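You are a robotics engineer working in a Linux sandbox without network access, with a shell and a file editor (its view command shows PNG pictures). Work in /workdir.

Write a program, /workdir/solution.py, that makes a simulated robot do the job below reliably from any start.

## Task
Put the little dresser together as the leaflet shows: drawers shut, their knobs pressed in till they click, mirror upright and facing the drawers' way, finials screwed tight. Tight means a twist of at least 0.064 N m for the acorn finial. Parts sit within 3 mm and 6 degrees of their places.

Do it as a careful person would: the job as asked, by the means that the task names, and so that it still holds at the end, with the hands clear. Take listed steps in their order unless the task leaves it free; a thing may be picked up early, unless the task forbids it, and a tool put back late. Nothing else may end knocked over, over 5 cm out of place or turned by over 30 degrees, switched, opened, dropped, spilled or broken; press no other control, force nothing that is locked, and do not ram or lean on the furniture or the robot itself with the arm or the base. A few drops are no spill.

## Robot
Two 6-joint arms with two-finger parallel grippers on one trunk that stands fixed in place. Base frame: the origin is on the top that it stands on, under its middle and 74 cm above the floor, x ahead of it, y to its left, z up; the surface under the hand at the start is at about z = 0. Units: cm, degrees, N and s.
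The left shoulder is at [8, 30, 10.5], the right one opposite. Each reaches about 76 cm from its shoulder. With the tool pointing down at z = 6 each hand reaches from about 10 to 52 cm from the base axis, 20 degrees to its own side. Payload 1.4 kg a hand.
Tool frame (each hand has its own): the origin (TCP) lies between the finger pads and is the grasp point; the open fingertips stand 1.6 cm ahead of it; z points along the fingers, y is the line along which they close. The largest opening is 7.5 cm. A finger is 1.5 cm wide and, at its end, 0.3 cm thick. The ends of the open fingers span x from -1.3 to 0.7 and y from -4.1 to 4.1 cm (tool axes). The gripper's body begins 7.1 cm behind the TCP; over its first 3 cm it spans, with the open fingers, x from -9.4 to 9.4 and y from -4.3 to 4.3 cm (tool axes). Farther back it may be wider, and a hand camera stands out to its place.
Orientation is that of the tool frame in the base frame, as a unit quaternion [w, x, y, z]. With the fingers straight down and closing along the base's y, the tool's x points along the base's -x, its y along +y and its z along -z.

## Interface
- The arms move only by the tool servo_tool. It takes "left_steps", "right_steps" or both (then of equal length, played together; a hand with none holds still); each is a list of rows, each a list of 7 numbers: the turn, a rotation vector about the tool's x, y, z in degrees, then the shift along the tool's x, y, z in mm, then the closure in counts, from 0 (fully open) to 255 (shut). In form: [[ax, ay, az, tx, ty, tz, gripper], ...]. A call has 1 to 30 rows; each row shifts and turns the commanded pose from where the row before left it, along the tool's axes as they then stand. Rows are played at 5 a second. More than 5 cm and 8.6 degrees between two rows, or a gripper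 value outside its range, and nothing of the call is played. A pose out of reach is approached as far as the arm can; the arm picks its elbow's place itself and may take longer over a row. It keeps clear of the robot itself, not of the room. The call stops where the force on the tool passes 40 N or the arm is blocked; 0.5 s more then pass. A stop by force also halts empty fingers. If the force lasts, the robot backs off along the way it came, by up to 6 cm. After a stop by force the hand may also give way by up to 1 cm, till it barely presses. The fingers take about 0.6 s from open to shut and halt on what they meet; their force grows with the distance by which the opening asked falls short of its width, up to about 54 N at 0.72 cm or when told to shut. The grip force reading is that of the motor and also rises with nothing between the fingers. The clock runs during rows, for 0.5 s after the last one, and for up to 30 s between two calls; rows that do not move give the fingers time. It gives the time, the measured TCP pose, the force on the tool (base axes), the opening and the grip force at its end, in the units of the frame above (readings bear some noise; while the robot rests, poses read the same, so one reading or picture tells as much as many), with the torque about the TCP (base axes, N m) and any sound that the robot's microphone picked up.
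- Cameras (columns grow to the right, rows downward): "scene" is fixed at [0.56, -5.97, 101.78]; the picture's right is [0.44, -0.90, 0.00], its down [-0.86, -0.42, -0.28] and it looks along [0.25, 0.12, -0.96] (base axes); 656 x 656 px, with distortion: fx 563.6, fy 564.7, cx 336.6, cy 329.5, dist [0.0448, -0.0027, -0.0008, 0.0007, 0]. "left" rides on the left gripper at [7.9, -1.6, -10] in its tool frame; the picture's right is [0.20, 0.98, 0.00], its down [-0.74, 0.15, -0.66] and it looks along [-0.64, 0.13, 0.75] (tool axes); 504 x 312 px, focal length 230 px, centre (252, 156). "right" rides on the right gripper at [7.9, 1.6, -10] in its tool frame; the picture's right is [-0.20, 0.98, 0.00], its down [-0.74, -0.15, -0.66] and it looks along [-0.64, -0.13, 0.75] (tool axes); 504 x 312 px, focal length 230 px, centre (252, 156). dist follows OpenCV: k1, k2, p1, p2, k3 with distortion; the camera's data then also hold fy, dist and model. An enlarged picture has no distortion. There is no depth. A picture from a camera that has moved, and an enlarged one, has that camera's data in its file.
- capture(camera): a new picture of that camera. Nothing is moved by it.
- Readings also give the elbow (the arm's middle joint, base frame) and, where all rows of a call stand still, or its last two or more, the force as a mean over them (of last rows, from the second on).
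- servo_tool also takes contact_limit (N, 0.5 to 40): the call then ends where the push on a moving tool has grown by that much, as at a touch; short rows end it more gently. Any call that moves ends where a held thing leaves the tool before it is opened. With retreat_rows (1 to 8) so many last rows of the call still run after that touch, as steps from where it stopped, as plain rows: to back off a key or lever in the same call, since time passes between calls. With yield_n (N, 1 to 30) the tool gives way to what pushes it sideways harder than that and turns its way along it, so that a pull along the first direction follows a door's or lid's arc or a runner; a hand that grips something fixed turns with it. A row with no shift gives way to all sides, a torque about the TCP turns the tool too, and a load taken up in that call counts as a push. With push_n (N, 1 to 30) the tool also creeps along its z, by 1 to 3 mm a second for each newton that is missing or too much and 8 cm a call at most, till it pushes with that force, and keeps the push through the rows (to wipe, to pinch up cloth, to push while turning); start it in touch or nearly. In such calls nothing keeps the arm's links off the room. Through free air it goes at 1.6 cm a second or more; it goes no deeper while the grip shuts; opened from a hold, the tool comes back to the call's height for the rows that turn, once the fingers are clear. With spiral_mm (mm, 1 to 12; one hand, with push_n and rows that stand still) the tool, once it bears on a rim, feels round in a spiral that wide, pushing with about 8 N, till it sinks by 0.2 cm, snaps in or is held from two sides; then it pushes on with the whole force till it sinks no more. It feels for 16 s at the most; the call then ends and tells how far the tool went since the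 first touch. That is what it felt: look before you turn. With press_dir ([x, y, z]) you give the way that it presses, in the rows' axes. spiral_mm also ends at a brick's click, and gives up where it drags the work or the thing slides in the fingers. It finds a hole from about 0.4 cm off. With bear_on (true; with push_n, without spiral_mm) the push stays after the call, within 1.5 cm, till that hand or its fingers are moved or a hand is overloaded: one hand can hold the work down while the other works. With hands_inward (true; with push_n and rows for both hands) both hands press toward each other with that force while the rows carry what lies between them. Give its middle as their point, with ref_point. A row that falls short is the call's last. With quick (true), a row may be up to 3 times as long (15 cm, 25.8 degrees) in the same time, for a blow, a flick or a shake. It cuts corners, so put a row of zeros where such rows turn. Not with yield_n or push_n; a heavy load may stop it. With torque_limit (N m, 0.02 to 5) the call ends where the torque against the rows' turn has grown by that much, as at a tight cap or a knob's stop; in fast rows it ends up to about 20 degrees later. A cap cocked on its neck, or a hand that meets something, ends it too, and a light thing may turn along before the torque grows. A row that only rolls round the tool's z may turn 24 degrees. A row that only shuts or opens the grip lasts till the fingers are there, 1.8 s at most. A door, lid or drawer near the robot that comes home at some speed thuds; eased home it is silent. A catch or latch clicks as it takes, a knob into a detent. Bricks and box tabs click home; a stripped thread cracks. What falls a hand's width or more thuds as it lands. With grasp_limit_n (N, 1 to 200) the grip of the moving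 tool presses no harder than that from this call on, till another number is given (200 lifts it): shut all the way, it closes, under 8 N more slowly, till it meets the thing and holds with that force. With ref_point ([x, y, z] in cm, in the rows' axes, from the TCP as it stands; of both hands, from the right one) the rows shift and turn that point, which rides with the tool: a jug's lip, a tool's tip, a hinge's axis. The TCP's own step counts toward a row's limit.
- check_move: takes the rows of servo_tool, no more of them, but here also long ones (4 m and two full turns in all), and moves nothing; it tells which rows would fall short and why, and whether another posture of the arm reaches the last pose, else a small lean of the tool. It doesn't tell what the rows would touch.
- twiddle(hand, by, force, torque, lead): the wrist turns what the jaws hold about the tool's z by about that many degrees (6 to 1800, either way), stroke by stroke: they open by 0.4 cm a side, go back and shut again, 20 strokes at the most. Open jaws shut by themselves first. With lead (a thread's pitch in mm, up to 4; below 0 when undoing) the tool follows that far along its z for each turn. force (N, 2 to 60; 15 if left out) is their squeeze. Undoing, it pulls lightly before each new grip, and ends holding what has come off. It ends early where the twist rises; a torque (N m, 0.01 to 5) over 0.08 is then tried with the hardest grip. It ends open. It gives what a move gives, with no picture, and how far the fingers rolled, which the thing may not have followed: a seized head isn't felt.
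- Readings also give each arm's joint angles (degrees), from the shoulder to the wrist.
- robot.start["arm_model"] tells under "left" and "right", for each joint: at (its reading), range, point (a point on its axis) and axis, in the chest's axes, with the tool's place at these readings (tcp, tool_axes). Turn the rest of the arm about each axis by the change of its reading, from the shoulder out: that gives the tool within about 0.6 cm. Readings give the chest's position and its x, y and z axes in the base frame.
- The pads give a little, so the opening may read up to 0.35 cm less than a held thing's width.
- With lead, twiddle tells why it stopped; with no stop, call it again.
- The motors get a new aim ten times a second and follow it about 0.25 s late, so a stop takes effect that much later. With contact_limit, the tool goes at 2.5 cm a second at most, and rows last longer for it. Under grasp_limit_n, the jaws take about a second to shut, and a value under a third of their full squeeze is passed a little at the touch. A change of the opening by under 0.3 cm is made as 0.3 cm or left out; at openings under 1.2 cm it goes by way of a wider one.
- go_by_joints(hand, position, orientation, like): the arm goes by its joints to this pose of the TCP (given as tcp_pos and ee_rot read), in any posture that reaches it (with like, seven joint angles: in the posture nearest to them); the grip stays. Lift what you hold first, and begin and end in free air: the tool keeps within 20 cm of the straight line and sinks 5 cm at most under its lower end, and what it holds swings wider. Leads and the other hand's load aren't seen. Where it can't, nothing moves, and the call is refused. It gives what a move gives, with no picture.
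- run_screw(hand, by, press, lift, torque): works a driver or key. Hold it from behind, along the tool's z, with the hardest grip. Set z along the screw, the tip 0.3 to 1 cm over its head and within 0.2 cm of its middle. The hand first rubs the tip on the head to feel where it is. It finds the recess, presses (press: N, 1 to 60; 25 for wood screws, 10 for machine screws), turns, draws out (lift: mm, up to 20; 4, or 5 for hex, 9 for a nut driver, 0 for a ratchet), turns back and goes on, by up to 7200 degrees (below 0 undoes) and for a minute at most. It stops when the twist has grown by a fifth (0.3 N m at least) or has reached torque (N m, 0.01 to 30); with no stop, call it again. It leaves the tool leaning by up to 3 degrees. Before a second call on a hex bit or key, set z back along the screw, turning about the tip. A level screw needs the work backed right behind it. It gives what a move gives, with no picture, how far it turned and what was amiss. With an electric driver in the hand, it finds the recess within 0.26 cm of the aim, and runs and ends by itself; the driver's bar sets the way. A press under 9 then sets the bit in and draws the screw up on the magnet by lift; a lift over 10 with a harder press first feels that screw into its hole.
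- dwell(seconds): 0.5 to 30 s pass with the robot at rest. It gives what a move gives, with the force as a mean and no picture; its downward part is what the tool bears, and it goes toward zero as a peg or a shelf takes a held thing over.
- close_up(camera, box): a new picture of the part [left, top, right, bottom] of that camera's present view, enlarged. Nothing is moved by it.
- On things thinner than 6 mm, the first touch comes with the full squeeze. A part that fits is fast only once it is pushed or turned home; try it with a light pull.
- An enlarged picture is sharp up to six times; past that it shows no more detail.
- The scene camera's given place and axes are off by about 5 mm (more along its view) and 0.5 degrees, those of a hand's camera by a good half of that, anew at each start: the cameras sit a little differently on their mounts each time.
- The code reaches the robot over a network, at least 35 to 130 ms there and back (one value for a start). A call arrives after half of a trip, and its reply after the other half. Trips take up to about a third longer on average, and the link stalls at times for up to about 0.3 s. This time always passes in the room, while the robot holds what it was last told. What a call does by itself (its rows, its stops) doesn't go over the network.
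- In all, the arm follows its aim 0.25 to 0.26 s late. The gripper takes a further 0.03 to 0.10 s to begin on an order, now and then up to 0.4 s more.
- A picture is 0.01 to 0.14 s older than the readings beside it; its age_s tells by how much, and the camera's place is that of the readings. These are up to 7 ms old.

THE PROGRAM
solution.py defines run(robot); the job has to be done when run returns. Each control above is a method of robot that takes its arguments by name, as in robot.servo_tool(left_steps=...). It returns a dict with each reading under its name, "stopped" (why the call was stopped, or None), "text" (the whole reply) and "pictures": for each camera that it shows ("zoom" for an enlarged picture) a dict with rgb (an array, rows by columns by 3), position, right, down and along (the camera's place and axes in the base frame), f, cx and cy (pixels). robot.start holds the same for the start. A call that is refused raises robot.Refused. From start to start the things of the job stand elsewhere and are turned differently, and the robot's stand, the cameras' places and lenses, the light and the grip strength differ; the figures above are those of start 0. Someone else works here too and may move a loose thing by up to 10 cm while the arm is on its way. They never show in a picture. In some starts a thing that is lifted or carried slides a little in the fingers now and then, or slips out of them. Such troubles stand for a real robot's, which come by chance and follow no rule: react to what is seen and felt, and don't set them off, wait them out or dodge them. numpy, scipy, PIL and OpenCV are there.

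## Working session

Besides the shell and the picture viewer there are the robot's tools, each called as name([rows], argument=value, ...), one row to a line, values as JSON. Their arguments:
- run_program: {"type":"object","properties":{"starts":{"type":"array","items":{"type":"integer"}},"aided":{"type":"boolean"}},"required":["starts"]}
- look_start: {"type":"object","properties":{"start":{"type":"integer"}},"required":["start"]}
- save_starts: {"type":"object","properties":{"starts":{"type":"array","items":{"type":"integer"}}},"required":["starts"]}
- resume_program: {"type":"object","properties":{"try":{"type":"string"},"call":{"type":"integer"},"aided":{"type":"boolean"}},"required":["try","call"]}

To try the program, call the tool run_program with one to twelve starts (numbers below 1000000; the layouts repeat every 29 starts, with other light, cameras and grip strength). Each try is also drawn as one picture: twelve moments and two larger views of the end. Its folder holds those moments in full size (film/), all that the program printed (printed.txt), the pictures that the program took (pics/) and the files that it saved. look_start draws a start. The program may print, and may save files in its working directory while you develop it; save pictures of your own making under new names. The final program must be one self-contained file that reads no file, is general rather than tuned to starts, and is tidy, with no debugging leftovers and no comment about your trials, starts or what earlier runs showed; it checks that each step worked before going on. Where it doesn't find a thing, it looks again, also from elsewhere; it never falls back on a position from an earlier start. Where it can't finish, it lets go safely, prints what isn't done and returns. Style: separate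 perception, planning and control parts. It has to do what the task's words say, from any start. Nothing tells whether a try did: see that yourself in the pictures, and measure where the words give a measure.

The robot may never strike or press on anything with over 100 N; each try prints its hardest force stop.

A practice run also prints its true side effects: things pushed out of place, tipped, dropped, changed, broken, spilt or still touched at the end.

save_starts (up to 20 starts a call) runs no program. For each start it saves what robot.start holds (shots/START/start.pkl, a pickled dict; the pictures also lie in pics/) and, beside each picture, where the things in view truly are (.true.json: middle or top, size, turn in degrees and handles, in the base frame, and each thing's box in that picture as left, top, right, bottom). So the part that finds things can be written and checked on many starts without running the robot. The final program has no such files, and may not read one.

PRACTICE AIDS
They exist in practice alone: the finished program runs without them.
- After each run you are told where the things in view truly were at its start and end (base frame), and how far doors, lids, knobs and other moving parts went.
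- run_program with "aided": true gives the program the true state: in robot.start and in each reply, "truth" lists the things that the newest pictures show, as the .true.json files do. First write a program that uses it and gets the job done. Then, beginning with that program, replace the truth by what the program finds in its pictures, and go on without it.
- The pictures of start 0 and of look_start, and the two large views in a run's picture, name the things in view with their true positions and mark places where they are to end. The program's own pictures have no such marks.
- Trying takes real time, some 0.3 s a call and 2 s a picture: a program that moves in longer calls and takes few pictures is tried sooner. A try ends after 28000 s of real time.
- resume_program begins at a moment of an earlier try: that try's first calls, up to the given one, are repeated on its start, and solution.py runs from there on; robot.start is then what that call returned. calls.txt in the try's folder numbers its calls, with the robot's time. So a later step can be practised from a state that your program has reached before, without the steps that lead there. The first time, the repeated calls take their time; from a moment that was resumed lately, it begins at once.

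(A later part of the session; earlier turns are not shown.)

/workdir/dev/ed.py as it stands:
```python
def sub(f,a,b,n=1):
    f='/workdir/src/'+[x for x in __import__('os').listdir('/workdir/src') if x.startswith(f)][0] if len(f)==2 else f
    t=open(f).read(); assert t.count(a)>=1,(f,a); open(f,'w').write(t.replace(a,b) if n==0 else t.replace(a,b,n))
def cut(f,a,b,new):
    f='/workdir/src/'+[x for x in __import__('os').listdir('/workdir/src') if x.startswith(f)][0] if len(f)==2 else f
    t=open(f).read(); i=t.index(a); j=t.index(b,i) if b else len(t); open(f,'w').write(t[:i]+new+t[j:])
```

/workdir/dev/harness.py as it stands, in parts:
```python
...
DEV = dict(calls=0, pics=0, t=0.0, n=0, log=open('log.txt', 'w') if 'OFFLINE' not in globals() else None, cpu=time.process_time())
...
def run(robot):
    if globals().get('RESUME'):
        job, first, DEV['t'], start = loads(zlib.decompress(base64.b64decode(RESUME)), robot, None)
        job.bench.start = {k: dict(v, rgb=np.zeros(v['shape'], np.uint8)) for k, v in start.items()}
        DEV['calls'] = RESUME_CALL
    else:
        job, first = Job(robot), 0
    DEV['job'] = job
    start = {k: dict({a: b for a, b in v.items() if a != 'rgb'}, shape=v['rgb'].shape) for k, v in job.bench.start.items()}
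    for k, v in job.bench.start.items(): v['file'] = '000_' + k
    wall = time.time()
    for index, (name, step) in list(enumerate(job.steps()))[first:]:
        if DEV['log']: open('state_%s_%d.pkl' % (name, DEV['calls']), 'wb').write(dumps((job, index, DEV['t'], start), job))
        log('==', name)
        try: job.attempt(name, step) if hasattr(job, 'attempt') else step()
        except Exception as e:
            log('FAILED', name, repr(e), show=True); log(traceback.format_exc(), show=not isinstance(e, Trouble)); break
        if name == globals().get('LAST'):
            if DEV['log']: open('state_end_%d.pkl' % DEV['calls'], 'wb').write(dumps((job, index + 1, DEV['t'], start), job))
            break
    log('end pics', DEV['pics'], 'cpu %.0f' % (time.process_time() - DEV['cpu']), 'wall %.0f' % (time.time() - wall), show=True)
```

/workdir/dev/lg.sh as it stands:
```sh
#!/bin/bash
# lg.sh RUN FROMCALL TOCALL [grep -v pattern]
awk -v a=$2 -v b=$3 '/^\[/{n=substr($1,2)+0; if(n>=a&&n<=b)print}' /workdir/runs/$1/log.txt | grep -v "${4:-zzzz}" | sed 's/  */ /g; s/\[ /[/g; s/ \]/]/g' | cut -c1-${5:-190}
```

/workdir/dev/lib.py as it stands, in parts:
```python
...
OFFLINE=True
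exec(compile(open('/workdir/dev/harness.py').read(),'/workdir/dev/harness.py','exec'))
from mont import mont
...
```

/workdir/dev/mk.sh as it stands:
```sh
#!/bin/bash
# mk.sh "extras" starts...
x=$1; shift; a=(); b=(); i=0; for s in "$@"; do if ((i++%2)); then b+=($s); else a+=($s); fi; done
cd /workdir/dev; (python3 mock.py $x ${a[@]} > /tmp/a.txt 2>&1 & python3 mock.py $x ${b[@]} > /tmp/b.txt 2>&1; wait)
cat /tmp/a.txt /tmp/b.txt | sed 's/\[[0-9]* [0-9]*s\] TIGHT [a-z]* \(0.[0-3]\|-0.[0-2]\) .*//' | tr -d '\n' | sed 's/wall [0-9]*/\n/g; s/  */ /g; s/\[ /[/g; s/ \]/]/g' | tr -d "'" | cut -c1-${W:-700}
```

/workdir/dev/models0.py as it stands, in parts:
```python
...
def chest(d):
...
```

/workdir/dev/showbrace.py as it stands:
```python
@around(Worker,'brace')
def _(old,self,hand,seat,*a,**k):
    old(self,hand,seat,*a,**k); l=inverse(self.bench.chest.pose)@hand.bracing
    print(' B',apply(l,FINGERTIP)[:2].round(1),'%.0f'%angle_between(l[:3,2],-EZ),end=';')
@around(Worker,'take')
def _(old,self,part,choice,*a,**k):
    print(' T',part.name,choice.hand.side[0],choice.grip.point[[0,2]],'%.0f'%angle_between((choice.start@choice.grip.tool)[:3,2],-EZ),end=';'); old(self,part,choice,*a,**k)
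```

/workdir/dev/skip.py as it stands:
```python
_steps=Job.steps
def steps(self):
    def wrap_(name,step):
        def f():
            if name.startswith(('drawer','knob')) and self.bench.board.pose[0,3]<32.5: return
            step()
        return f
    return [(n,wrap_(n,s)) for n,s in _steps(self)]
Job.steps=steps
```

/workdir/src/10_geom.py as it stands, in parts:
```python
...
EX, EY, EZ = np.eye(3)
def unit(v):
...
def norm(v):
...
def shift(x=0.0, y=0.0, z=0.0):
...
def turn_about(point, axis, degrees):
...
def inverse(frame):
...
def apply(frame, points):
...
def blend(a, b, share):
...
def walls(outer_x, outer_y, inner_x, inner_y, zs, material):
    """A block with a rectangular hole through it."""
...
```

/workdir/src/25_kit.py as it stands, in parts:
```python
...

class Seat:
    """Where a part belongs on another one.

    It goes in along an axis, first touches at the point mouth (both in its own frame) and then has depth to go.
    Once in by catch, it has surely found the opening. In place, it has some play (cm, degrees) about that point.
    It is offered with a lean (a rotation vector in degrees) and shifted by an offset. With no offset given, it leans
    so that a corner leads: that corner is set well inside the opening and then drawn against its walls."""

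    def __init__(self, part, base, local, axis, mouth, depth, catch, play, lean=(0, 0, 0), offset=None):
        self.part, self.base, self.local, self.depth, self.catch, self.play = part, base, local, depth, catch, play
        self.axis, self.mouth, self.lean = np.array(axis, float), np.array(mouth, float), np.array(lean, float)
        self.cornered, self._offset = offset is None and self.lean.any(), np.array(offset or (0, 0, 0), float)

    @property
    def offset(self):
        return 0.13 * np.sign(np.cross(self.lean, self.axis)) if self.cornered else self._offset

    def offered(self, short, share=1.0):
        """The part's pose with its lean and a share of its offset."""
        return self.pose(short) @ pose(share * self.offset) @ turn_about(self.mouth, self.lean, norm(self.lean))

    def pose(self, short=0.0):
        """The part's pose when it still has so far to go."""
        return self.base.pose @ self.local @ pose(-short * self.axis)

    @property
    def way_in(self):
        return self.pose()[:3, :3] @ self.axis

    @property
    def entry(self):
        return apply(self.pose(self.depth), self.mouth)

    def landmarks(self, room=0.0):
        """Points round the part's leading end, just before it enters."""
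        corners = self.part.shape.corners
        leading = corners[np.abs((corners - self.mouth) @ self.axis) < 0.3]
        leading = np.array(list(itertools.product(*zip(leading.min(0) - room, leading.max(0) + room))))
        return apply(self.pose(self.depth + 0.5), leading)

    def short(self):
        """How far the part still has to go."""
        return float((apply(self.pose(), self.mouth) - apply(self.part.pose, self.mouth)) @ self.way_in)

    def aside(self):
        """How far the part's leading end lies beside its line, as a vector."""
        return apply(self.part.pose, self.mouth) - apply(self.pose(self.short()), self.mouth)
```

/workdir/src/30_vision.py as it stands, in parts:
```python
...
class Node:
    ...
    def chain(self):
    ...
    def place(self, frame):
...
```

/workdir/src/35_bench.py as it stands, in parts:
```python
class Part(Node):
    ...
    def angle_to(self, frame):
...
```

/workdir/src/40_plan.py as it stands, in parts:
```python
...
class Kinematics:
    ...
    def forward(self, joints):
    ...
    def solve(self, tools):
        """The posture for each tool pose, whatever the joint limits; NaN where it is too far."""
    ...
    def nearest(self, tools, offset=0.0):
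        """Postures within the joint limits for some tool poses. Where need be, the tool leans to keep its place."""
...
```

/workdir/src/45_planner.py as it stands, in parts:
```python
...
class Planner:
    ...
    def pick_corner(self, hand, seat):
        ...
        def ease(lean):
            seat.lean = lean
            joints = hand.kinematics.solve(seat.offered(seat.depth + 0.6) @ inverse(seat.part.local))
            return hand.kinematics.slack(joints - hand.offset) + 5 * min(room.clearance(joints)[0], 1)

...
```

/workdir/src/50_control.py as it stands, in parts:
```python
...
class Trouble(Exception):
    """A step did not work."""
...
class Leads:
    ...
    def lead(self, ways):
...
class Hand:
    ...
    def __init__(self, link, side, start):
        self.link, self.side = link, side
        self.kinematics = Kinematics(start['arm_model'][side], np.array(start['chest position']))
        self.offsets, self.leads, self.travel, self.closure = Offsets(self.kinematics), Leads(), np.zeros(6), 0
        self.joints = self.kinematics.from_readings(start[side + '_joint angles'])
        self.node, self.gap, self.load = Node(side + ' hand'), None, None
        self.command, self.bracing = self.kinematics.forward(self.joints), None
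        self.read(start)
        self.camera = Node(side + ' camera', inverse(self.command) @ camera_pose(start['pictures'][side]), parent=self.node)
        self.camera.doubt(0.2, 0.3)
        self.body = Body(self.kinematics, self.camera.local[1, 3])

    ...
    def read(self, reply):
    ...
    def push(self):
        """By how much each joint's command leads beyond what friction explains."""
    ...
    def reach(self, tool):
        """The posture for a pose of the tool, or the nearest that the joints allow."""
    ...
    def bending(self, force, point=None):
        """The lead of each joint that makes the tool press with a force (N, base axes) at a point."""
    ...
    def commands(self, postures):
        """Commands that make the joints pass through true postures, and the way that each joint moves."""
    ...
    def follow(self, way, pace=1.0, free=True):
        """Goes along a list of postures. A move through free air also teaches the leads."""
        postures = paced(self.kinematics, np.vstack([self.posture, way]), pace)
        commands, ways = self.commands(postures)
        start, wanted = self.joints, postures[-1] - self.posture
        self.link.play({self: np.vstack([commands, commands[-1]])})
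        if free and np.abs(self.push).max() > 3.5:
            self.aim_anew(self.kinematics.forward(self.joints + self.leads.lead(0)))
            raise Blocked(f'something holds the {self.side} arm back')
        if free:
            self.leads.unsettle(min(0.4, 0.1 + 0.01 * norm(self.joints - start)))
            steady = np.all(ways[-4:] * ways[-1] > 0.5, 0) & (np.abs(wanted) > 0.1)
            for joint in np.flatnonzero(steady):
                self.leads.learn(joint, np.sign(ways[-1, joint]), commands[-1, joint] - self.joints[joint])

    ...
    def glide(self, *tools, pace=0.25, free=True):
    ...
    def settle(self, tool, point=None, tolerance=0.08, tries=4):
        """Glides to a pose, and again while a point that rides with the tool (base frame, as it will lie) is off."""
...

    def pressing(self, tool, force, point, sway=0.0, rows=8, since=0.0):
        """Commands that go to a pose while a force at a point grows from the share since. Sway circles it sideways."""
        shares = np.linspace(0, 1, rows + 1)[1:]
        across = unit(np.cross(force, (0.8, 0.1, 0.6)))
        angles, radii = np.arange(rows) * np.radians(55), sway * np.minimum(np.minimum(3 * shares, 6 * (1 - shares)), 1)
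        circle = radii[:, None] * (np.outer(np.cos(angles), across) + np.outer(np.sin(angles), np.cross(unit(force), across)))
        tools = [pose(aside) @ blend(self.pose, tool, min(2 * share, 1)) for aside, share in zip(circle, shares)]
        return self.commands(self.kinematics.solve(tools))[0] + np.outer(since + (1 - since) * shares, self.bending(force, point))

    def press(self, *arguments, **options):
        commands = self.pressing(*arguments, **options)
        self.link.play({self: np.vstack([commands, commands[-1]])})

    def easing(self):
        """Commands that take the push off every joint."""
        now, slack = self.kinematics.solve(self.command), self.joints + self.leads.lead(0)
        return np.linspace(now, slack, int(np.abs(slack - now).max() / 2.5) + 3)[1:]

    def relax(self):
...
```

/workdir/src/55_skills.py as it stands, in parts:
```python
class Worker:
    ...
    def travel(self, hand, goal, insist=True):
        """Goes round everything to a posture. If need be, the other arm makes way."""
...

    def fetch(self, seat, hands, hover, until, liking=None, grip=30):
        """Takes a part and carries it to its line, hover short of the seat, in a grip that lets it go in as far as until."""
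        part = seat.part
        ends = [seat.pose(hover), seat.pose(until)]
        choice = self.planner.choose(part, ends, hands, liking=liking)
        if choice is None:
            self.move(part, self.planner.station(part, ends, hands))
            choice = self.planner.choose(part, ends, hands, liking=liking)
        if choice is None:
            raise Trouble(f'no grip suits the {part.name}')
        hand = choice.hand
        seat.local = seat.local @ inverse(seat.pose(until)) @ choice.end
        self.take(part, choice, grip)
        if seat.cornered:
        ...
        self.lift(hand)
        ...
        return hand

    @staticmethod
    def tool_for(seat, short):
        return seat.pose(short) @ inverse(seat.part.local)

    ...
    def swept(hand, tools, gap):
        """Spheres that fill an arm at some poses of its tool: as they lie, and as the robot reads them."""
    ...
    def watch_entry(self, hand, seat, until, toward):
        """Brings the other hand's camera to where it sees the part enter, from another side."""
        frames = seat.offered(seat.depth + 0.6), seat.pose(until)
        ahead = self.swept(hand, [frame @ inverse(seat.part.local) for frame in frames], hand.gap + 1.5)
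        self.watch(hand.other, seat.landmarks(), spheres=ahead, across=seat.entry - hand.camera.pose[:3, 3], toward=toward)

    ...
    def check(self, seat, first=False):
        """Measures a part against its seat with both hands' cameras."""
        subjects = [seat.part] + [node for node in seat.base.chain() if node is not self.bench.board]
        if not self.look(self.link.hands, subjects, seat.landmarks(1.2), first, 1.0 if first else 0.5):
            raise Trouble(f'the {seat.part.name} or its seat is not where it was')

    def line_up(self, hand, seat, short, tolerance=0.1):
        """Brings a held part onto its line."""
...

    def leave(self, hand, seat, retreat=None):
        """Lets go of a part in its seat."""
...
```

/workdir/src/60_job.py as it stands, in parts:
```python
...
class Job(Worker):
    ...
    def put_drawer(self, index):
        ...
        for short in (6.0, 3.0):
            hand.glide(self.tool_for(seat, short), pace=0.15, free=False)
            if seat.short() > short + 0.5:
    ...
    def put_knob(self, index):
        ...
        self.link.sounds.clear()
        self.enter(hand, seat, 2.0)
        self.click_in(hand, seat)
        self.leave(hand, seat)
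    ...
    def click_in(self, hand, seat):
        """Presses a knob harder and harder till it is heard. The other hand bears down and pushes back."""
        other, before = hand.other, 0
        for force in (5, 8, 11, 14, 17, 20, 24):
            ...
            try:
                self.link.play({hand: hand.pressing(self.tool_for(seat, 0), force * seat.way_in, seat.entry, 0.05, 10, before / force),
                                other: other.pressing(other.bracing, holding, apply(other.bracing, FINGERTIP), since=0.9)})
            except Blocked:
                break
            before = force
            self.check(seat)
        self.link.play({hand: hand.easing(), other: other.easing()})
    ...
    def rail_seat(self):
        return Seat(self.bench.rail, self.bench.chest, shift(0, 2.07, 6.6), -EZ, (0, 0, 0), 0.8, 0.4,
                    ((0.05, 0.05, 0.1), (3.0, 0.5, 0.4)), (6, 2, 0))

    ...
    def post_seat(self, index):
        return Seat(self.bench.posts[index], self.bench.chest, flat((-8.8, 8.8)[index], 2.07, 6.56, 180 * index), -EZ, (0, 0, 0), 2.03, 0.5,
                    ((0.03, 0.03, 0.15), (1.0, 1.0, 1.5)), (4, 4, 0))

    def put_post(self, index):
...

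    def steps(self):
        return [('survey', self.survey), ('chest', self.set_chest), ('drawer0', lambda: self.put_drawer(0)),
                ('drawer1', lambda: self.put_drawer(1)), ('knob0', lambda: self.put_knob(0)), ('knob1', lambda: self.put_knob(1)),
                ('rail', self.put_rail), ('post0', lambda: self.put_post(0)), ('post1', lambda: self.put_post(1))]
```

```bash
cd /workdir/dev; cat > e1.py <<'EOF'
from ed import *
cut('25', "class Seat:", None, '''class Seat:
    """Where a part belongs on another one.

    It goes in along an axis, first touches at the point mouth (both in its own frame) and then has depth to go.
    Once in by catch, it has surely found the opening. In place, it has some play (cm, degrees) about that point.
    It is offered with a lean (a rotation vector in degrees) and shifted by an offset. Where the half sizes of its end
    are given as corner, the lean makes a corner lead, which is set inside the opening by that offset."""

    def __init__(self, part, base, local, axis, mouth, depth, catch, play, lean=(0, 0, 0), offset=(0, 0, 0), corner=(0, 0, 0)):
        self.part, self.base, self.local, self.depth, self.catch, self.play = part, base, local, depth, catch, play
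        self.axis, self.mouth, self.lean, self.offset, self.corner = (np.array(v, float) for v in (axis, mouth, lean, offset, corner))
        self.cornered = self.corner.any()

    @property
    def inward(self):
        """Signs that lead from the leading corner to the middle of the part's end."""
        return np.sign(np.cross(self.lean, self.axis)) if self.cornered else np.ones(3)

    @property
    def tip(self):
        return self.mouth - self.inward * self.corner

    def pose(self, short=0.0, offset=0.0, lean=0.0):
        """The part's pose when it still has so far to go, with shares of its offset and its lean."""
        return (self.base.pose @ self.local @ pose(offset * self.inward * self.offset - short * self.axis)
                @ turn_about(self.tip, self.lean, lean * norm(self.lean)))

    def tool(self, *stage):
        """The pose of the tool that holds the part at such a stage."""
        return self.pose(*stage) @ inverse(self.part.local)

    @property
    def way_in(self):
        return self.pose()[:3, :3] @ self.axis

    @property
    def entry(self):
        return apply(self.pose(self.depth), self.mouth)

    def landmarks(self, room=0.0):
        """Points round the part's leading end, just before it enters."""
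        corners = self.part.shape.corners
        leading = corners[np.abs((corners - self.mouth) @ self.axis) < 0.3]
        leading = np.array(list(itertools.product(*zip(leading.min(0) - room, leading.max(0) + room))))
        return apply(self.pose(self.depth + 0.5), leading)

    def short(self):
        """How far the part still has to go."""
        return float((apply(self.pose(), self.mouth) - apply(self.part.pose, self.mouth)) @ self.way_in)

    def aside(self):
        """How far the part's leading end lies beside its line, as a vector."""
        return apply(self.part.pose, self.mouth) - apply(self.pose(self.short()), self.mouth)
''')
sub('45', "seat.offered(seat.depth + 0.6) @ inverse(seat.part.local)", "seat.tool(seat.depth + 0.6, 1, 1)")
cut('50', "    def pressing(", "    def press(", '''    def pressing(self, tool, force, point, sway=0.0, rows=8):
        """Commands that go to a pose while the push at a point grows to a force. Sway circles it sideways."""
        shares = np.linspace(0, 1, rows + 1)[1:]
        across = unit(np.cross(force, (0.8, 0.1, 0.6)))
        angles, radii = np.arange(rows) * np.radians(55), sway * np.minimum(np.minimum(3 * shares, 6 * (1 - shares)), 1)
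        circle = radii[:, None] * (np.outer(np.cos(angles), across) + np.outer(np.sin(angles), np.cross(unit(force), across)))
        tools = [pose(aside) @ blend(self.pose, tool, min(2 * share, 1)) for aside, share in zip(circle, shares)]
        before, self.bent = self.bent, self.bending(force, point)
        return self.commands(self.kinematics.nearest(tools, self.offset))[0] + before + np.outer(shares, self.bent - before)

''')
sub('50', "self.command, self.bracing = self.kinematics.forward(self.joints), None", "self.command, self.bracing, self.bent = self.kinematics.forward(self.joints), None, np.zeros(6)")
sub('50', "        start, wanted = self.joints, postures[-1] - self.posture\n", "        start, wanted, self.bent = self.joints, postures[-1] - self.posture, np.zeros(6)\n")
sub('50', "        now, slack = self.kinematics.solve(self.command), self.joints + self.leads.lead(0)\n", "        now, slack, self.bent = self.kinematics.solve(self.command), self.joints + self.leads.lead(0), np.zeros(6)\n")
cut('55', "    @staticmethod\n    def tool_for", "    @staticmethod\n    def swept", "")
import re
for f in ('/workdir/src/55_skills.py','/workdir/src/60_job.py'):
    t=open(f).read(); t=t.replace('self.tool_for(seat, ','seat.tool('); open(f,'w').write(t)
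sub('55', """        frames = seat.offered(seat.depth + 0.6), seat.pose(until)
        ahead = self.swept(hand, [frame @ inverse(seat.part.local) for frame in frames], hand.gap + 1.5)
""", """        ahead = self.swept(hand, [seat.tool(seat.depth + 0.6, 1, 1), seat.tool(until)], hand.gap + 1.5)
""")
cut('55', "    def line_up(", "    def leave(", '''    def line_up(self, hand, seat, *stage, tolerance=0.1):
        """Brings a held part to a stage of its way, in free air."""
        for _ in range(3):
            hand.settle(seat.tool(*stage), apply(seat.pose(*stage), seat.tip), tolerance, 3)
            self.check(seat)
            aim = seat.pose(*stage)
            miss = apply(aim, seat.tip) - apply(seat.part.pose, seat.tip)
            if norm(np.cross(miss, seat.way_in)) < 1.3 * tolerance and norm(miss) < 0.25 and seat.part.angle_to(aim) < 2:
                break

    def enter(self, hand, seat, force, pull=0.0):
        """Lets a held part find its opening with a light push. A leading corner is first pulled against the walls."""
        self.check(seat, first=True)
        for _ in range(8):
            self.line_up(hand, seat, seat.depth + 0.35, 1, 1)
            hand.glide(seat.tool(seat.depth - 0.15, 1, 1), pace=0.06, free=False)
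            drawing = -pull * seat.pose()[:3, :3] @ seat.inward
            if seat.cornered:
                hand.press(seat.tool(seat.depth - 0.2, -1, 1), 0.5 * seat.way_in + drawing, seat.entry)
                hand.press(seat.tool(seat.depth - 0.3, -1, 0.3), force * seat.way_in + drawing, seat.entry, 0, 12)
            for sway in (0.1, 0.25, 0.45):
                if seat.short() > seat.depth - seat.catch - 0.1:
                    hand.press(seat.tool(min(seat.short(), seat.depth) - 0.2), force * seat.way_in, seat.entry, sway, 14)
            self.check(seat)
            hand.relax()
            if seat.short() < seat.depth - seat.catch:
                return
        raise Trouble(f'the {seat.part.name} would not go in')

    def push_home(self, hand, seat, forces):
        """Pushes a held part on, harder and harder, until it is seen in its place."""
        hand.glide(seat.tool(0), pace=0.08, free=False)
        for force in forces:
            hand.press(seat.tool(-0.05), force * seat.way_in, seat.entry, 0.15, 10)
            self.check(seat)
            if seat.short() < 0.1:
                break
        hand.relax()
        if seat.short() > 0.25:
            raise Trouble(f'the {seat.part.name} would not go home')

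''')
sub('60', "other, before = hand.other, 0", "other = hand.other")
sub('60', ", 0.05, 10, before / force)", ", 0.05, 10)")
sub('60', ", since=0.9)", ")")
sub('60', "            before = force\n", "")
sub('60', "(3.0, 0.5, 0.4)), (6, 2, 0))", "(3.0, 0.5, 0.4)), (11, 2, 0), (0.2, 0.2, 0), (6.0, 0.4, 0))")
sub('60', "(1.0, 1.0, 1.5)), (4, 4, 0))", "(1.0, 1.0, 1.5)), (7, 7, 0), (0.2, 0.2, 0), (0.6, 0.6, 0))")
sub('60', "2.07, 6.56, 180 * index), -EZ, (0, 0, 0), 2.03, 0.5,", "2.07, 6.64, 180 * index), -EZ, (0, 0, 0), 1.95, 0.5,")
sub('60', """        self.enter(hand, seat, 2.0)
        self.push_home""", """        self.enter(hand, seat, 2.0, 0.7)
        self.push_home""", 0)
sub('60', "    def steps(self):", '''    def mirror_seat(self):
        return Seat(self.bench.mirror, self.bench.chest, shift(0, 2.11, 10.62), -EZ, (0, -0.04, 7.52), 2.95, 0.6,
                    ((0.1, 0.1, 0.1), (5.0, 0.3, 0.5)), (0, 2.5, 0), (0.1, 0, 0), (7.9, 0, 0))

    def put_mirror(self):
        seat = self.mirror_seat()
        hover = seat.depth + 0.8
        hand = self.fetch(seat, self.link.hands, hover, 0, grip=45, aside=shift(y=-3.0))
        self.watch_entry(hand, seat, 0, self.bench.chest.pose[:3, 1])
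        self.check(seat, first=True)
        hand.settle(seat.pose(hover) @ shift(y=-2.0) @ inverse(seat.part.local))
        hand.glide(seat.tool(hover), pace=0.12, free=False)
        self.enter(hand, seat, 1.0)
        self.line_up(hand, seat, 1.6)
        self.push_home(hand, seat, (1.5, 3, 6))
        self.leave(hand, seat)
        self.check(seat)

    def steps(self):''')
sub('60', "('post1', lambda: self.put_post(1))]", "('post1', lambda: self.put_post(1)),\n                ('mirror', self.put_mirror)]")
sub('55', "liking=None, grip=30):", "liking=None, grip=30, aside=np.eye(4)):")
sub('55', "ends = [seat.pose(hover), seat.pose(until)]", "ends = [seat.pose(hover) @ aside, seat.pose(until)]")
sub('55', "self.travel(hand, hand.reach(seat.tool(hover)))", "self.travel(hand, hand.reach(seat.pose(hover) @ aside @ inverse(part.local)))")
sub('55', """        subjects = [seat.part] + [node for node in seat.base.chain() if node is not self.bench.board]
""", """        subjects = [seat.part] + [node for node in seat.base.chain() if node is not self.bench.board]
        subjects += self.bench.posts * (seat.part is self.bench.mirror)
""")
t=open('harness.py').read()
t=t.replace("    DEV['job'] = job\n","    DEV['job'] = job\n    for h in job.link.hands: h.__dict__.setdefault('bent', np.zeros(6))\n")
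open('harness.py','w').write(t)
EOF
python3 e1.py; cd ..; grep -n "offered\|since\|tool_for" src/*.py dev/harness.py dev/mock.py; cat dev/mock.py | head -70; dev/mk.sh "showbrace.py" 0 17 2>&1 | tail -20
```

```text
src/25_kit.py:66:    It is offered with a lean (a rotation vector in degrees) and shifted by an offset. Where the half sizes of its end
from lib import *
# belief is truth: checks planning only
class Mock:
    class Refused(Exception): pass
    def __init__(s,st): s.start=pickle.load(open(f'/workdir/shots/{st}/start.pkl','rb')); s.t=0
    def servo_tool(s,**k):
        r={'stopped':None}; job=DEV['job']; n=0
        for h in job.link.hands:
            rows=k.get(h.side+'_steps')
            if rows:
                n=len(rows); assert n<=30
                for row in rows:
                    assert norm(row[:3])<=8.6 and norm(row[3:6])<=50,row
                    s.cmd[h]=displaced(s.cmd[h],np.r_[np.array(row[3:6])/10,np.radians(row[:3])])
                q=h.kinematics.solve(s.cmd[h]); a=np.zeros(7); a[JOINTS]=q*h.kinematics.signs+SQUARE
                r[h.side+'_joint angles']=a; g=7.5*(1-rows[-1][6]/255)
                r[h.side+'_finger_gap']=max(g,s.width.get(h,0)-0.1)
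                if g>s.width.get(h,0)+0.3 and h.gap<g-0.3: s.width[h]=0
        s.t+=n*0.2+0.6; r['t']=s.t; r.update(left_force=0,right_force=0,text=''); job.link.sounds.append('click'); return r
Hand.bending=lambda self,*a: np.zeros(6)
Leads.lead=lambda self,w: 0*self.values[:,1]*w
Worker.look=lambda self,hands,subjects,*a,**k: DEV.__setitem__('pics',DEV['pics']+len(hands)) or True
_take=Worker.take
def take(self,part,choice,*a,**k):
    R=self.link.robot; sg=Hand.set_gap
    def set_gap(h,gap,force=None):
        if gap==0: R.width[h]=choice.grip.width
        sg(h,gap,force)
    Hand.set_gap=set_gap
    try: return _take(self,part,choice,*a,**k)
    finally: Hand.set_gap=sg
Worker.take=take
_follow=Hand.follow
def follow(self,way,pace=1.0,free=True):
    P=DEV['job'].planner; room=P.room(self); B=P.bench
    room.obstacles=room.obstacles[:2]; g=room.clearance(paced(self.kinematics,np.vstack([self.posture,way]),1.0))
    if g.min()<0.4:
        import inspect; log('TIGHT',self.side,g.min().round(1),[f.function for f in inspect.stack()[1:9] if f.function not in ('_','<lambda>','glide','run','<module>')],show=True)
    return _follow(self,way,pace,free)
Hand.follow=follow
def survey(self):
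    B=self.bench; T=things(DEV['st']); R=self.link.robot
    R.cmd={h:h.command.copy() for h in self.link.hands}; R.width={}
    B.board.lay(truepose([t for t in T if 'board' in t['name']][0])); B.chest.lay(truepose([t for t in T if 'chest' in t['name']][0]))
    for part,(_,home,cm,dg) in zip(B.kit,KIT): part.ride(B.board,B.board.pose@home,(cm,dg))
    for f,t in zip(B.finials,[t for t in T if 'finial' in t['name']]): f.lay(truepose(t)); f.lay(B.resting(f))
Job.survey=survey
if __name__=='__main__':
    DEV['verbose']='-v' in sys.argv
    for a in sys.argv[1:]:
        if a.endswith('.py'): exec(open(a).read())
    for st in [int(a) for a in sys.argv[1:] if a.isdigit()] or range(20):
        DEV.update(st=st,calls=0,pics=0,t=0,cpu=time.process_time()); print(st,end=' '); run(Mock(st))
0 T chest l [-8.8 8.35] 0; T drawer l [0. 0.7] 2; B [5.3 4.5] 22;[70 165s] FAILED drawer0 Trouble(the drawer would not go in)[70 165s] end pics 40 cpu 2 
 T chest l [-8.8 8.35] 0; T drawer l [0. 0.7] 2; B [5.3 3.4] 14;[70 168s] FAILED drawer0 Trouble(the drawer would not go in)[70 168s] end pics 40 cpu 2 
```

```bash
cd /workdir/dev; cat > e1.py <<'EOF'
from ed import *
sub('55', """                if seat.short() > seat.depth - seat.catch - 0.1:
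                    hand.press(seat.tool(min(seat.short(), seat.depth) - 0.2), force * seat.way_in, seat.entry, sway, 14)
""", """                if seat.short() > seat.depth - 0.28:
                    hand.press(seat.tool(min(seat.short(), seat.depth) - 0.2), force * seat.way_in, seat.entry, sway, 14)
            if seat.short() < seat.depth - 0.2:
                hand.press(seat.tool(min(seat.short(), seat.depth - seat.catch - 0.3)), force * seat.way_in, seat.entry, 0.1, 12)
""")
t=open('mock.py').read().replace("job.link.sounds.append('click')","r['heard']='snap'"); open('mock.py','w').write(t)
EOF
python3 e1.py; cd ..; dev/mk.sh "skip.py" 0 17 2>&1 | tail -20
```

```text
0 [106 254s] end pics 55 cpu 3 
 [111 278s] end pics 55 cpu 3 
```

```bash
cd /workdir; sed -i 's/ and self.bench.board.pose\[0,3\]<32.5//' dev/skip.py; dev/mk.sh "skip.py" 0 1 2 3 4 5 6 7 8 9 10 11 12 13 14 15 16 17 18 19 2>&1 | cut -c1-200; python3 dev/build.py last=mirror dev/skip.py
```

```text
0 [106 254s] end pics 55 cpu 3 
 [107 267s] end pics 55 cpu 3 
 [116 282s] end pics 58 cpu 4 
 [108 265s] end pics 55 cpu 4 
 [108 267s] end pics 55 cpu 3 
 [109 276s] end pics 55 cpu 4 
 [20 45s] TIGHT right -0.5 [travel, take, take, fetch][114 275s] end pics 58 cpu 4 
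 [108 272s] end pics 55 cpu 3 
 [107 261s] end pics 55 cpu 3 
 [108 268s] end pics 55 cpu 3 
 [106 256s] end pics 55 cpu 3 
 [108 268s] end pics 55 cpu 3 
 [107 263s] end pics 55 cpu 3 
 [118 288s] end pics 58 cpu 4 
 [116 278s] end pics 58 cpu 4 
 [109 276s] end pics 55 cpu 4 
 [107 264s] end pics 55 cpu 3 
 [116 290s] end pics 58 cpu 4 
 [111 278s] end pics 55 cpu 4 
 [107 262s] end pics 55 cpu 3 
```

run_program(starts=[0,17,7])

```text
start 0: the program ran to its end; ended at 273 s after 151 calls; force stops 0; side effects: mini gallery is still touched; picture: runs/027_start0/film.png
truly, at the start (base frame, cm): little teal chest middle [26.8, 3.8, 4.9], turned -90.0 degrees; little drawer middle [21.5, 24.2, 2.8], turned -90.0 degrees; little drawer middle [35.0, 24.3, 2.8], turned -90.0 degrees; scalloped rail middle [26.4, -19.7, 2.4], turned -90.0 degrees; mirror post middle [19.3, -14.3, 8.4], turned -90.0 degrees; mirror post middle [19.4, -20.3, 8.4], turned 90.0 degrees; arched mirror middle [34.4, -19.7, 7.8], turned -90.0 degrees; brass drawer knob middle [20.7, 35.3, 2.4], turned -90.0 degrees; brass drawer knob middle [28.7, 35.3, 2.4], turned -90.0 degrees; acorn finial middle [16.5, -26.1, 1.8], turned 158.0 degrees; acorn finial middle [29.7, -29.8, 1.8], turned 124.0 degrees; yellow t-shirt middle [58.9, 20.6, 3.5], its own corners (two of the hem, then the upper outer ends) [[61.3, 14.6, 0.1], [56.6, 19.7, 0.1], [60.0, 31.2, 0.1], [62.8, 23.0, 0.1]], the middle of its top edge [61.0, 22.2, 7.7], 17% lying open; dresser leaflet middle [58.4, -11.0, 13.3], turned -90.0 degrees; dresser project board middle [28.7, 3.8, 1.4], turned -90.0 degrees
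truly, at the end (base frame, cm): little teal chest middle [34.5, 3.3, 4.9], turned -94.0 degrees; little drawer middle [21.5, 24.2, 2.8], turned -90.0 degrees; little drawer middle [35.0, 24.3, 2.8], turned -90.0 degrees; scalloped rail middle [36.3, 3.1, 9.8], turned -94.0 degrees; mirror post middle [19.3, -14.3, 8.4], turned -90.0 degrees; arched mirror middle [34.4, -19.7, 7.8], turned -90.0 degrees; brass drawer knob middle [20.8, 35.3, 2.4], turned -90.0 degrees; brass drawer knob middle [28.7, 35.3, 2.4], turned -90.0 degrees; dresser project board middle [28.7, 3.8, 1.4], turned -90.0 degrees; dresser leaflet middle [58.4, -11.0, 13.3], turned -90.0 degrees; yellow t-shirt middle [58.9, 20.6, 3.5], its own corners (two of the hem, then the upper outer ends) [[61.3, 14.6, 0.1], [56.6, 19.7, 0.1], [60.0, 31.2, 0.1], [62.8, 23.0, 0.1]], the middle of its top edge [61.0, 22.2, 7.7], 17% lying open
[151 273s] FAILED rail Trouble('the rail would not go in')
[151 273s] end pics 48 cpu 15 wall 509

start 17: the program ran to its end; ended at 304 s after 180 calls; force stops 0; side effects: mini mirror is still touched; picture: runs/027_start17/film.png
truly, at the start (base frame, cm): little teal chest middle [27.0, 1.1, 4.9], turned -18.0 degrees; little drawer middle [23.7, 19.3, 2.8], turned -91.0 degrees; little drawer middle [37.2, 19.1, 2.8], turned -91.0 degrees; scalloped rail middle [27.7, -24.8, 2.4], turned -91.0 degrees; mirror post middle [20.8, -19.2, 8.4], turned -91.0 degrees; arched mirror middle [35.7, -24.9, 7.8], turned -91.0 degrees; brass drawer knob middle [23.2, 30.3, 2.4], turned -91.0 degrees; brass drawer knob middle [31.2, 30.2, 2.4], turned -91.0 degrees; acorn finial middle [12.6, -21.1, 1.2], turned 139.0 degrees; acorn finial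 middle [29.4, -13.1, 1.8], turned -109.0 degrees; dresser leaflet middle [57.6, -18.3, 13.3], turned -90.0 degrees; yellow t-shirt middle [58.9, 15.6, 3.5], its own corners (two of the hem, then the upper outer ends) [[61.3, 9.6, 0.1], [56.6, 14.7, 0.1], [60.0, 26.2, 0.1], [62.8, 18.0, 0.1]], the middle of its top edge [61.0, 17.2, 7.7], 17% lying open; dresser project board middle [30.5, -1.3, 1.4], turned -91.0 degrees
truly, at the end (base frame, cm): little teal chest middle [34.6, -1.9, 4.9], turned -91.0 degrees; little drawer middle [23.7, 19.3, 2.8], turned -91.0 degrees; little drawer middle [37.2, 19.1, 2.8], turned -91.0 degrees; scalloped rail middle [36.7, -1.9, 8.9], turned -91.0 degrees; mirror post middle [36.9, 6.3, 15.0], turned -92.0 degrees; mirror post middle [36.5, -10.3, 15.0], turned 89.0 degrees; arched mirror middle [33.5, -2.2, 22.0], turned -91.0 degrees; brass drawer knob middle [23.2, 30.3, 2.4], turned -91.0 degrees; brass drawer knob middle [31.2, 30.2, 2.4], turned -91.0 degrees; acorn finial middle [12.6, -21.1, 1.2], turned 139.0 degrees; dresser project board middle [30.5, -1.3, 1.4], turned -91.0 degrees; dresser leaflet middle [57.6, -18.3, 13.3], turned -90.0 degrees; yellow t-shirt middle [58.9, 15.6, 3.5], its own corners (two of the hem, then the upper outer ends) [[61.3, 9.6, 0.1], [56.6, 14.7, 0.1], [60.0, 26.2, 0.1], [62.8, 18.0, 0.1]], the middle of its top edge [61.0, 17.2, 7.7], 17% lying open
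[180 304s] FAILED mirror Trouble('the left arm found no free way')
[180 304s] end pics 58 cpu 18 wall 540

start 7: the program ran to its end; ended at 307 s after 169 calls; force stops 0; side effects: mini gallery is still touched; picture: runs/027_start7/film.png
truly, at the start (base frame, cm): little teal chest middle [26.4, 2.3, 4.9], turned 90.0 degrees; little drawer middle [22.9, 26.0, 2.8], turned -90.0 degrees; little drawer middle [36.4, 26.0, 2.8], turned -90.0 degrees; scalloped rail middle [27.5, -18.0, 2.4], turned -90.0 degrees; mirror post middle [20.5, -12.5, 8.4], turned -90.0 degrees; mirror post middle [20.5, -18.5, 8.4], turned 90.0 degrees; arched mirror middle [35.5, -18.0, 7.8], turned -90.0 degrees; brass drawer knob middle [22.3, 37.0, 2.4], turned -90.0 degrees; brass drawer knob middle [30.3, 37.0, 2.4], turned -90.0 degrees; acorn finial middle [12.6, -18.4, 1.2], turned -35.0 degrees; acorn finial middle [28.7, -33.7, 1.2], turned -53.0 degrees; yellow t-shirt middle [58.9, 20.6, 3.5], its own corners (two of the hem, then the upper outer ends) [[61.3, 14.6, 0.1], [56.6, 19.7, 0.1], [60.0, 31.2, 0.1], [62.8, 23.0, 0.1]], the middle of its top edge [61.0, 22.2, 7.7], 17% lying open; dresser leaflet middle [57.6, -10.6, 13.3], turned -89.0 degrees; dresser project board middle [30.0, 5.5, 1.4], turned -90.0 degrees; armchair leaflet middle [44.5, -21.6, -21.2], turned 0.0 degrees; doll armchair middle [14.0, -21.5, -21.8], turned -90.0 degrees
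truly, at the end (base frame, cm): little teal chest middle [33.9, 4.7, 4.9], turned -92.0 degrees; little drawer middle [23.0, 26.0, 2.8], turned -90.0 degrees; little drawer middle [36.5, 26.0, 2.8], turned -90.0 degrees; scalloped rail middle [35.9, 4.9, 9.8], turned -92.0 degrees; mirror post middle [20.5, -12.5, 8.4], turned -90.0 degrees; mirror post middle [20.5, -18.5, 8.4], turned 90.0 degrees; arched mirror middle [35.5, -18.0, 7.8], turned -90.0 degrees; brass drawer knob middle [22.3, 37.0, 2.4], turned -90.0 degrees; brass drawer knob middle [30.3, 37.0, 2.4], turned -90.0 degrees; acorn finial middle [12.6, -18.4, 1.2], turned -35.0 degrees; acorn finial middle [28.7, -33.7, 1.2], turned -53.0 degrees; dresser project board middle [30.0, 5.5, 1.4], turned -90.0 degrees; dresser leaflet middle [57.6, -10.6, 13.3], turned -89.0 degrees; yellow t-shirt middle [58.9, 20.6, 3.5], its own corners (two of the hem, then the upper outer ends) [[61.3, 14.6, 0.1], [56.6, 19.7, 0.1], [60.0, 31.2, 0.1], [62.8, 23.0, 0.1]], the middle of its top edge [61.0, 22.2, 7.7], 17% lying open; doll armchair middle [14.0, -21.5, -21.8], turned -90.0 degrees
[169 307s] FAILED rail Trouble('the rail would not go in')
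[169 307s] end pics 52 cpu 16 wall 558
```

```bash
cd /workdir; dev/lg.sh 027_start0 38 100 'measure' 170 | head -60; echo; dev/lg.sh 027_start17 20 200 'measure\|glide\|press' 170 | head -60
```

```text
[38 74s] travel left to [28.08 8.18 13.97] q [-56. -30. 51. -77. 26. 16.] left [0.29 -0.06 0.21 -0.4 0.05 -0.32] cpu 0.0
[42 74s] check rail in -1.81 aside [0.23 0.23 -0.] turn [-0.6 -0. 0.8]
[43 79s] glide right want [3.86 -10.88 20.99 -19.89 -8.27 -1.61] left [0.29 -1.17 1.43 -1.79 0.24 0.12] err [-0.14 0.29 0.3]
[44 80s] glide right want [0.29 -1.17 1.43 -1.79 0.24 0.12] left [0.28 0.12 -0.47 0.13 0.05 -0.08] err [-0.09 0.27 0.16]
[45 81s] glide right want [0.28 0.12 -0.47 0.13 0.05 -0.08] left [-0.14 0.01 -0.49 0.35 -0.15 -0.08] err [0.15 -0.05 0.22]
[47 81s] check rail in -0.28 aside [-0.14 0.08 -0.] turn [10.7 1.9 0.3]
[48 83s] glide right want [0.05 -0.16 -0.45 0.22 -0.26 -0.2] left [0.04 -0.07 -0.03 0.12 -0.06 -0.11] err [-0.04 -0.02 0.05]
[50 83s] check rail in -0.49 aside [-0.28 0.18 -0.] turn [10.9 2.1 0.2]
[51 85s] glide right want [-0. -0.14 1.01 -0.88 -0.16 -0.12] left [0. 0.07 -0.18 0.61 -0.17 -0.02] err [-0.08 -0.16 -0.04]
[52 88s] press right [-0.7 -0.7 -0.5] () moved [-0.13 0.02 0.] turned [1.2 -0.7 0.2]
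[53 91s] press right [-0.7 -0.7 -2.] (0, 12) moved [-0.18 -0.48 -0.15] turned [0.2 -1.2 0.2]
[54 94s] press right [0. -0. -2.] (0.1, 14) moved [-0.55 -0. 0.04] turned [0. 0.2 0.2]
[55 98s] press right [0. -0. -2.] (0.25, 14) moved [0.3 0.31 -0.02] turned [0.4 -0.1 0.2]
[56 102s] press right [0. -0. -2.] (0.45, 14) moved [0.14 0.14 0.02] turned [0.7 -0.5 0.2]
[58 102s] check rail in -0.02 aside [-0.38 -0.01 -0.] turn [0.4 0.4 0.5]
[60 106s] glide right want [2.93 -9.43 14.43 -13.29 -7.69 -0.56] left [-0. -0.8 -0.16 0.37 -0.89 0.15] err [0.15 -0.25 0.64]
[61 107s] glide right want [-0. -0.8 -0.16 0.37 -0.89 0.15] left [-0.02 0.25 -0.05 0.28 -0.02 -0.35] err [-0.07 -0.07 -0.21]
[62 108s] glide right want [-0.02 0.25 -0.05 0.28 -0.02 -0.35] left [-0.01 0.16 -0.05 0.06 0.08 -0.26] err [-0.03 0.01 -0.11]
[64 108s] check rail in -0.78 aside [-0.22 0.15 -0.] turn [11.3 2.2 0.4]
[65 111s] glide right want [-0.03 0.32 0.92 -1.01 -0.11 -0.42] left [-0.03 0.35 -0.18 0.49 0.19 0.08] err [-0.1 -0.06 -0.23]
[66 113s] press right [-0.7 -0.7 -0.5] () moved [-0.37 -0.3 -0.26] turned [0.5 -0.3 -0.]
[67 116s] press right [-0.7 -0.7 -2.] (0, 12) moved [-0.79 -0.74 0.08] turned [-0.7 -0.2 0.2]
[68 120s] press right [0. -0. -2.] (0.1, 14) moved [0.2 0.5 -0.03] turned [-0.3 0.1 0.]
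[69 124s] press right [0. -0. -2.] (0.25, 14) moved [0.28 0.22 -0.07] turned [-0.1 -0.3 0.1]
[70 127s] press right [0. -0. -2.] (0.45, 14) moved [0.11 0.07 -0.05] turned [-0. -0.4 -0.1]
[72 127s] check rail in -0.05 aside [-0.05 -0.19 -0.] turn [0.5 0.1 0.3]
[74 132s] glide right want [2.92 -8.53 13.31 -13.03 -7.39 -0.3] left [-0.02 0.08 -0.38 0.71 0.49 0.09] err [-0.17 -0.01 0.06]
[75 133s] glide right want [-0.02 0.08 -0.38 0.71 0.49 0.09] left [-0.02 -0.02 0.03 -0.28 -0.11 0.1] err [0.11 0.05 0.05]
[76 134s] glide right want [-0.02 -0.02 0.03 -0.28 -0.11 0.1] left [-0.02 0.07 0.03 0.21 0.09 0.09] err [-0.06 -0.06 -0.1]
[78 134s] check rail in -0.68 aside [-0.35 0.27 0.] turn [11.2 2.3 0.1]
[79 136s] glide right want [0.01 -0.09 0.1 0.3 -0.12 -0.09] left [0.01 -0.08 -0. -0.12 -0.03 -0.09] err [0.03 0.03 0.08]
[81 136s] check rail in -0.55 aside [-0.17 0.09 0.] turn [10.8 1.9 0.1]
[82 138s] glide right want [-0. -0.03 1.07 -1.28 -0.15 -0.06] left [0. -0.02 0.06 -0.11 -0.16 -0.07] err [0.05 -0.01 -0.]
[83 140s] press right [-0.7 -0.7 -0.5] () moved [-0.28 -0.2 -0.08] turned [0.2 -0.1 0.2]
[84 144s] press right [-0.7 -0.7 -2.] (0, 12) moved [-0.78 -0.73 0.05] turned [-0.8 0.3 0.1]
[85 147s] press right [0. -0. -2.] (0.1, 14) moved [0.19 0.48 -0.08] turned [-0.4 0.5 0.1]
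[86 151s] press right [0. -0. -2.] (0.25, 14) moved [0.13 0.13 0.] turned [-0.2 0.2 0.2]
[87 154s] press right [0. -0. -2.] (0.45, 14) moved [0.31 0.14 0.02] turned [0.1 -0.1 0.1]
[89 154s] check rail in -0.06 aside [-0.07 -0.15 0.] turn [0.3 0.3 0.3]
[91 159s] glide right want [3.14 -8.74 13.45 -13.18 -7.87 -0.55] left [0.17 -0.08 0.15 -0.22 -0.51 0.06] err [0.04 0.01 0.01]
[93 159s] check rail in -0.59 aside [-0.21 0.1 0.] turn [10.4 2.2 0.3]
[94 161s] glide right want [0.22 -0.2 1.42 -1.55 -0.75 -0.18] left [-0.08 0.21 -0.17 0.05 -0.15 -0.19] err [0.1 -0.03 -0.07]
[95 164s] press right [-0.7 -0.7 -0.5] () moved [-0.16 -0.22 -0.12] turned [0.4 -0.4 0.3]
[96 167s] press right [-0.7 -0.7 -2.] (0, 12) moved [-1.2 -0.94 -0.01] turned [-1.4 0.5 0.5]
[97 170s] press right [0. -0. -2.] (0.1, 14) moved [0.62 0.68 -0.04] turned [-0.3 0.3 0.2]
[98 174s] press right [0. -0. -2.] (0.25, 14) moved [0.21 0.16 -0.05] turned [-0.1 0. 0.2]
[99 178s] press right [0. -0. -2.] (0.45, 14) moved [0.1 0.09 -0.03] turned [-0.1 -0.1 0.3]

[22 44s] gap right 0 30 -> 0.74 42.8
[25 53s] travel left to [27.27 30.21 19.46] q [0. -28. 22. -24. 0. 0.] left [0.03 0.65 -0.12 -0.36 -0.69 0.13] cpu 0.0
[25 53s] near limit right [2.4 -11.7 11.7 -2.3 25.8 81.1]
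[26 58s] travel right to [37.44 -1.54 13.49] q [39. 26. -19. -23. 19. 49.] left [0.39 1.1 -0.8 0.08 -0.27 -1.24] cpu 0.1
[27 61s] travel left to [33.1 10.96 11.39] q [-19. 3. 19. -40. -24. 38.] left [-0.16 -0.43 -0.15 -0.19 0.18 0.28] cpu 0.0
[31 61s] check rail in -2.08 aside [0.24 0.65 0.] turn [0.6 -0.2 1.2]
[36 68s] check rail in -0.26 aside [-0.08 0.14 0.] turn [10.8 1.6 -0.3]
[39 70s] check rail in -0.56 aside [-0.21 0.23 0.] turn [11. 1.9 -0.2]
[47 88s] check rail in -0.09 aside [0.02 -0.25 0.] turn [-0.1 0. 0.1]
[51 93s] check rail in -0.77 aside [-0.3 0.19 0.] turn [10.8 2.7 0.5]
[59 111s] check rail in -0.11 aside [-0.12 -0.02 0.] turn [-0.1 0. -0.1]
[64 117s] check rail in -0.60 aside [-0.29 0.2 0.] turn [11.3 2. 0.4]
[71 131s] check rail in 0.70 aside [0.04 -0.02 0.] turn [0.9 -1. 0.1]
[76 137s] check rail in 0.77 aside [-0.04 -0.01 -0.] turn [1. -0.5 0.1]
[79 140s] gap right 2.34 None -> 2.43 0.0
[82 142s] check rail in 0.81 aside [-0.02 -0. 0.] turn [0.3 -0. 0.1]
[82 142s] == post0
[82 142s] take post right z [0. 0.71 -0.71] x [-0. -0.71 -0.71] depth 0.3 score 6.65
[83 144s] gap right 2.98 None -> 3.02 0.1
[83 144s] near limit right [-2.7 -33.6 30.3 -2.7 47.6 88.4]
[84 147s] travel right to [20.69 -21.36 18.38] q [0. -35. 30. -6. 45. 89.] left [-0.73 1.09 -0.04 0.03 0.88 0.66] cpu 0.0
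[89 154s] gap right 0 54 -> 1.51 54.1
[92 160s] travel left to [27.71 29.76 19.54] q [0. -28. 22. -24. 0. 0.] left [0.09 0.44 -0.11 0.64 0.55 -0.75] cpu 0.0
[93 166s] travel right to [37.02 7.16 22.25] q [43. 30. -39. -24. 32. 38.] left [-0.01 -0.11 -0.24 -0.54 0.48 -0.3] cpu 0.1
[94 169s] travel left to [34.75 17.15 10.41] q [-10. -5. 30. -50. -22. 28.] left [-0.23 -0.26 -0.02 -0.02 -0.26 0.64] cpu 0.0
[98 169s] check post in -1.20 aside [0.51 -0.12 0.] turn [-0.5 -0.3 1.7]
[103 177s] check post in -0.32 aside [-0.01 0.19 0.] turn [6.8 7.1 -0.8]
[108 181s] check post in -0.74 aside [-0.17 0.13 0.] turn [7.2 7.2 -0.2]
[114 192s] check post in 1.72 aside [0.21 0.12 0.] turn [-1. -0.8 -0.3]
[119 199s] check post in 1.93 aside [0.02 0.01 -0.] turn [-0. -0.3 -0.2]
[122 202s] gap right 3.11 None -> 3.11 0.1
[125 204s] check post in 1.96 aside [0. 0. 0.] turn [-0.2 0.1 0.1]
[125 204s] == post1
[125 204s] take post right z [0.71 -0. -0.71] x [-0.71 0. -0.71] depth 1.0 score 6.09
[126 205s] gap right 2.98 None -> 3.11 0.2
[127 211s] travel right to [20.73 -25.28 19.45] q [40. -52. 35. -20. -27. -31.] left [1.16 1.67 -0.9 3.17 -0.32 -1.13] cpu 0.0
[133 217s] gap right 0 54 -> 1.51 54.0
[136 224s] travel right to [36.28 -10.14 24.85] q [42. -1. -6. -30. -28. -32.] left [-0.29 0.3 -0.59 -0.08 0.34 0.42] cpu 0.0
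[138 232s] travel left to [45.25 -1.86 15.9] q [-32. 31. -25. -39. -33. -41.] left [-0.02 0.86 -0.4 0.6 -0.17 -0.55] cpu 0.1
[141 232s] check post in -1.47 aside [0.13 -0.25 0.] turn [-0.1 0. -1.3]
[146 239s] check post in -0.46 aside [-0.23 0.2 0.] turn [-7.3 -7.2 -0.5]
[152 249s] check post in 0.67 aside [0.28 -0.08 0.] turn [0.8 0.6 1.3]
[157 256s] check post in 2.01 aside [0.17 -0.05 -0.] turn [0.1 0.2 -0.1]
[160 260s] gap right 3.09 None -> 3.1 0.0
[163 262s] check post in 1.97 aside [0. -0.01 0.] turn [-0.2 -0.3 -0.6]
[163 262s] == mirror
[163 262s] take mirror right z [0.02 0.77 -0.64] x [0.02 -0.64 -0.77] depth 0.3 score 5.97
[164 263s] gap right 2.58 None -> 2.59 0.2
[164 263s] near limit right [-5.7 7.6 2.2 -1.2 50.2 91.7]
[166 272s] travel right to [35.2 -22.42 17.77] q [-5. 5. 3. -5. 50. 97.] left [-0.5 0.77 -0.64 0.94 1.25 1.85] cpu 0.1
[167 272s] near limit right [-5.7 8.3 2.5 -3.4 51.2 92.]
[169 273s] near limit right [-5.8 8.7 3.6 -4.4 51.9 93.2]
[171 277s] gap right 0 45 -> 1.17 44.4
[171 277s] near limit right [-5.9 8.8 3. -4.2 52. 93.6]
[172 278s] near limit right [-5.9 7.1 0.5 -2.2 52. 94.]
[174 286s] travel left to [27.52 29.85 19.4] q [0. -28. 22. -24. 0. 0.] left [0.2 -0.27 0.34 -0.4 0.2 -0.38] cpu 0.1
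[174 286s] near limit right [-5.9 6.3 0.3 -4.2 52.4 93.7]
[176 296s] travel right to [33.62 0.46 28.03] q [37. 13. -28. -21. 37. 40.] left [0. -0.11 -0.03 -0.99 0.1 -0.07] cpu 0.4
[178 302s] AIM ANEW left [-30.91 11.26 1.52 -25.49 14.23 -0.27] -> [0. 0. 0. 0. 0. -0.16]
[180 304s] AIM ANEW left [-37.31 27.27 6.54 -42.33 29.7 14.03] -> [0. 0. 0. 0. 0. 0.]
```

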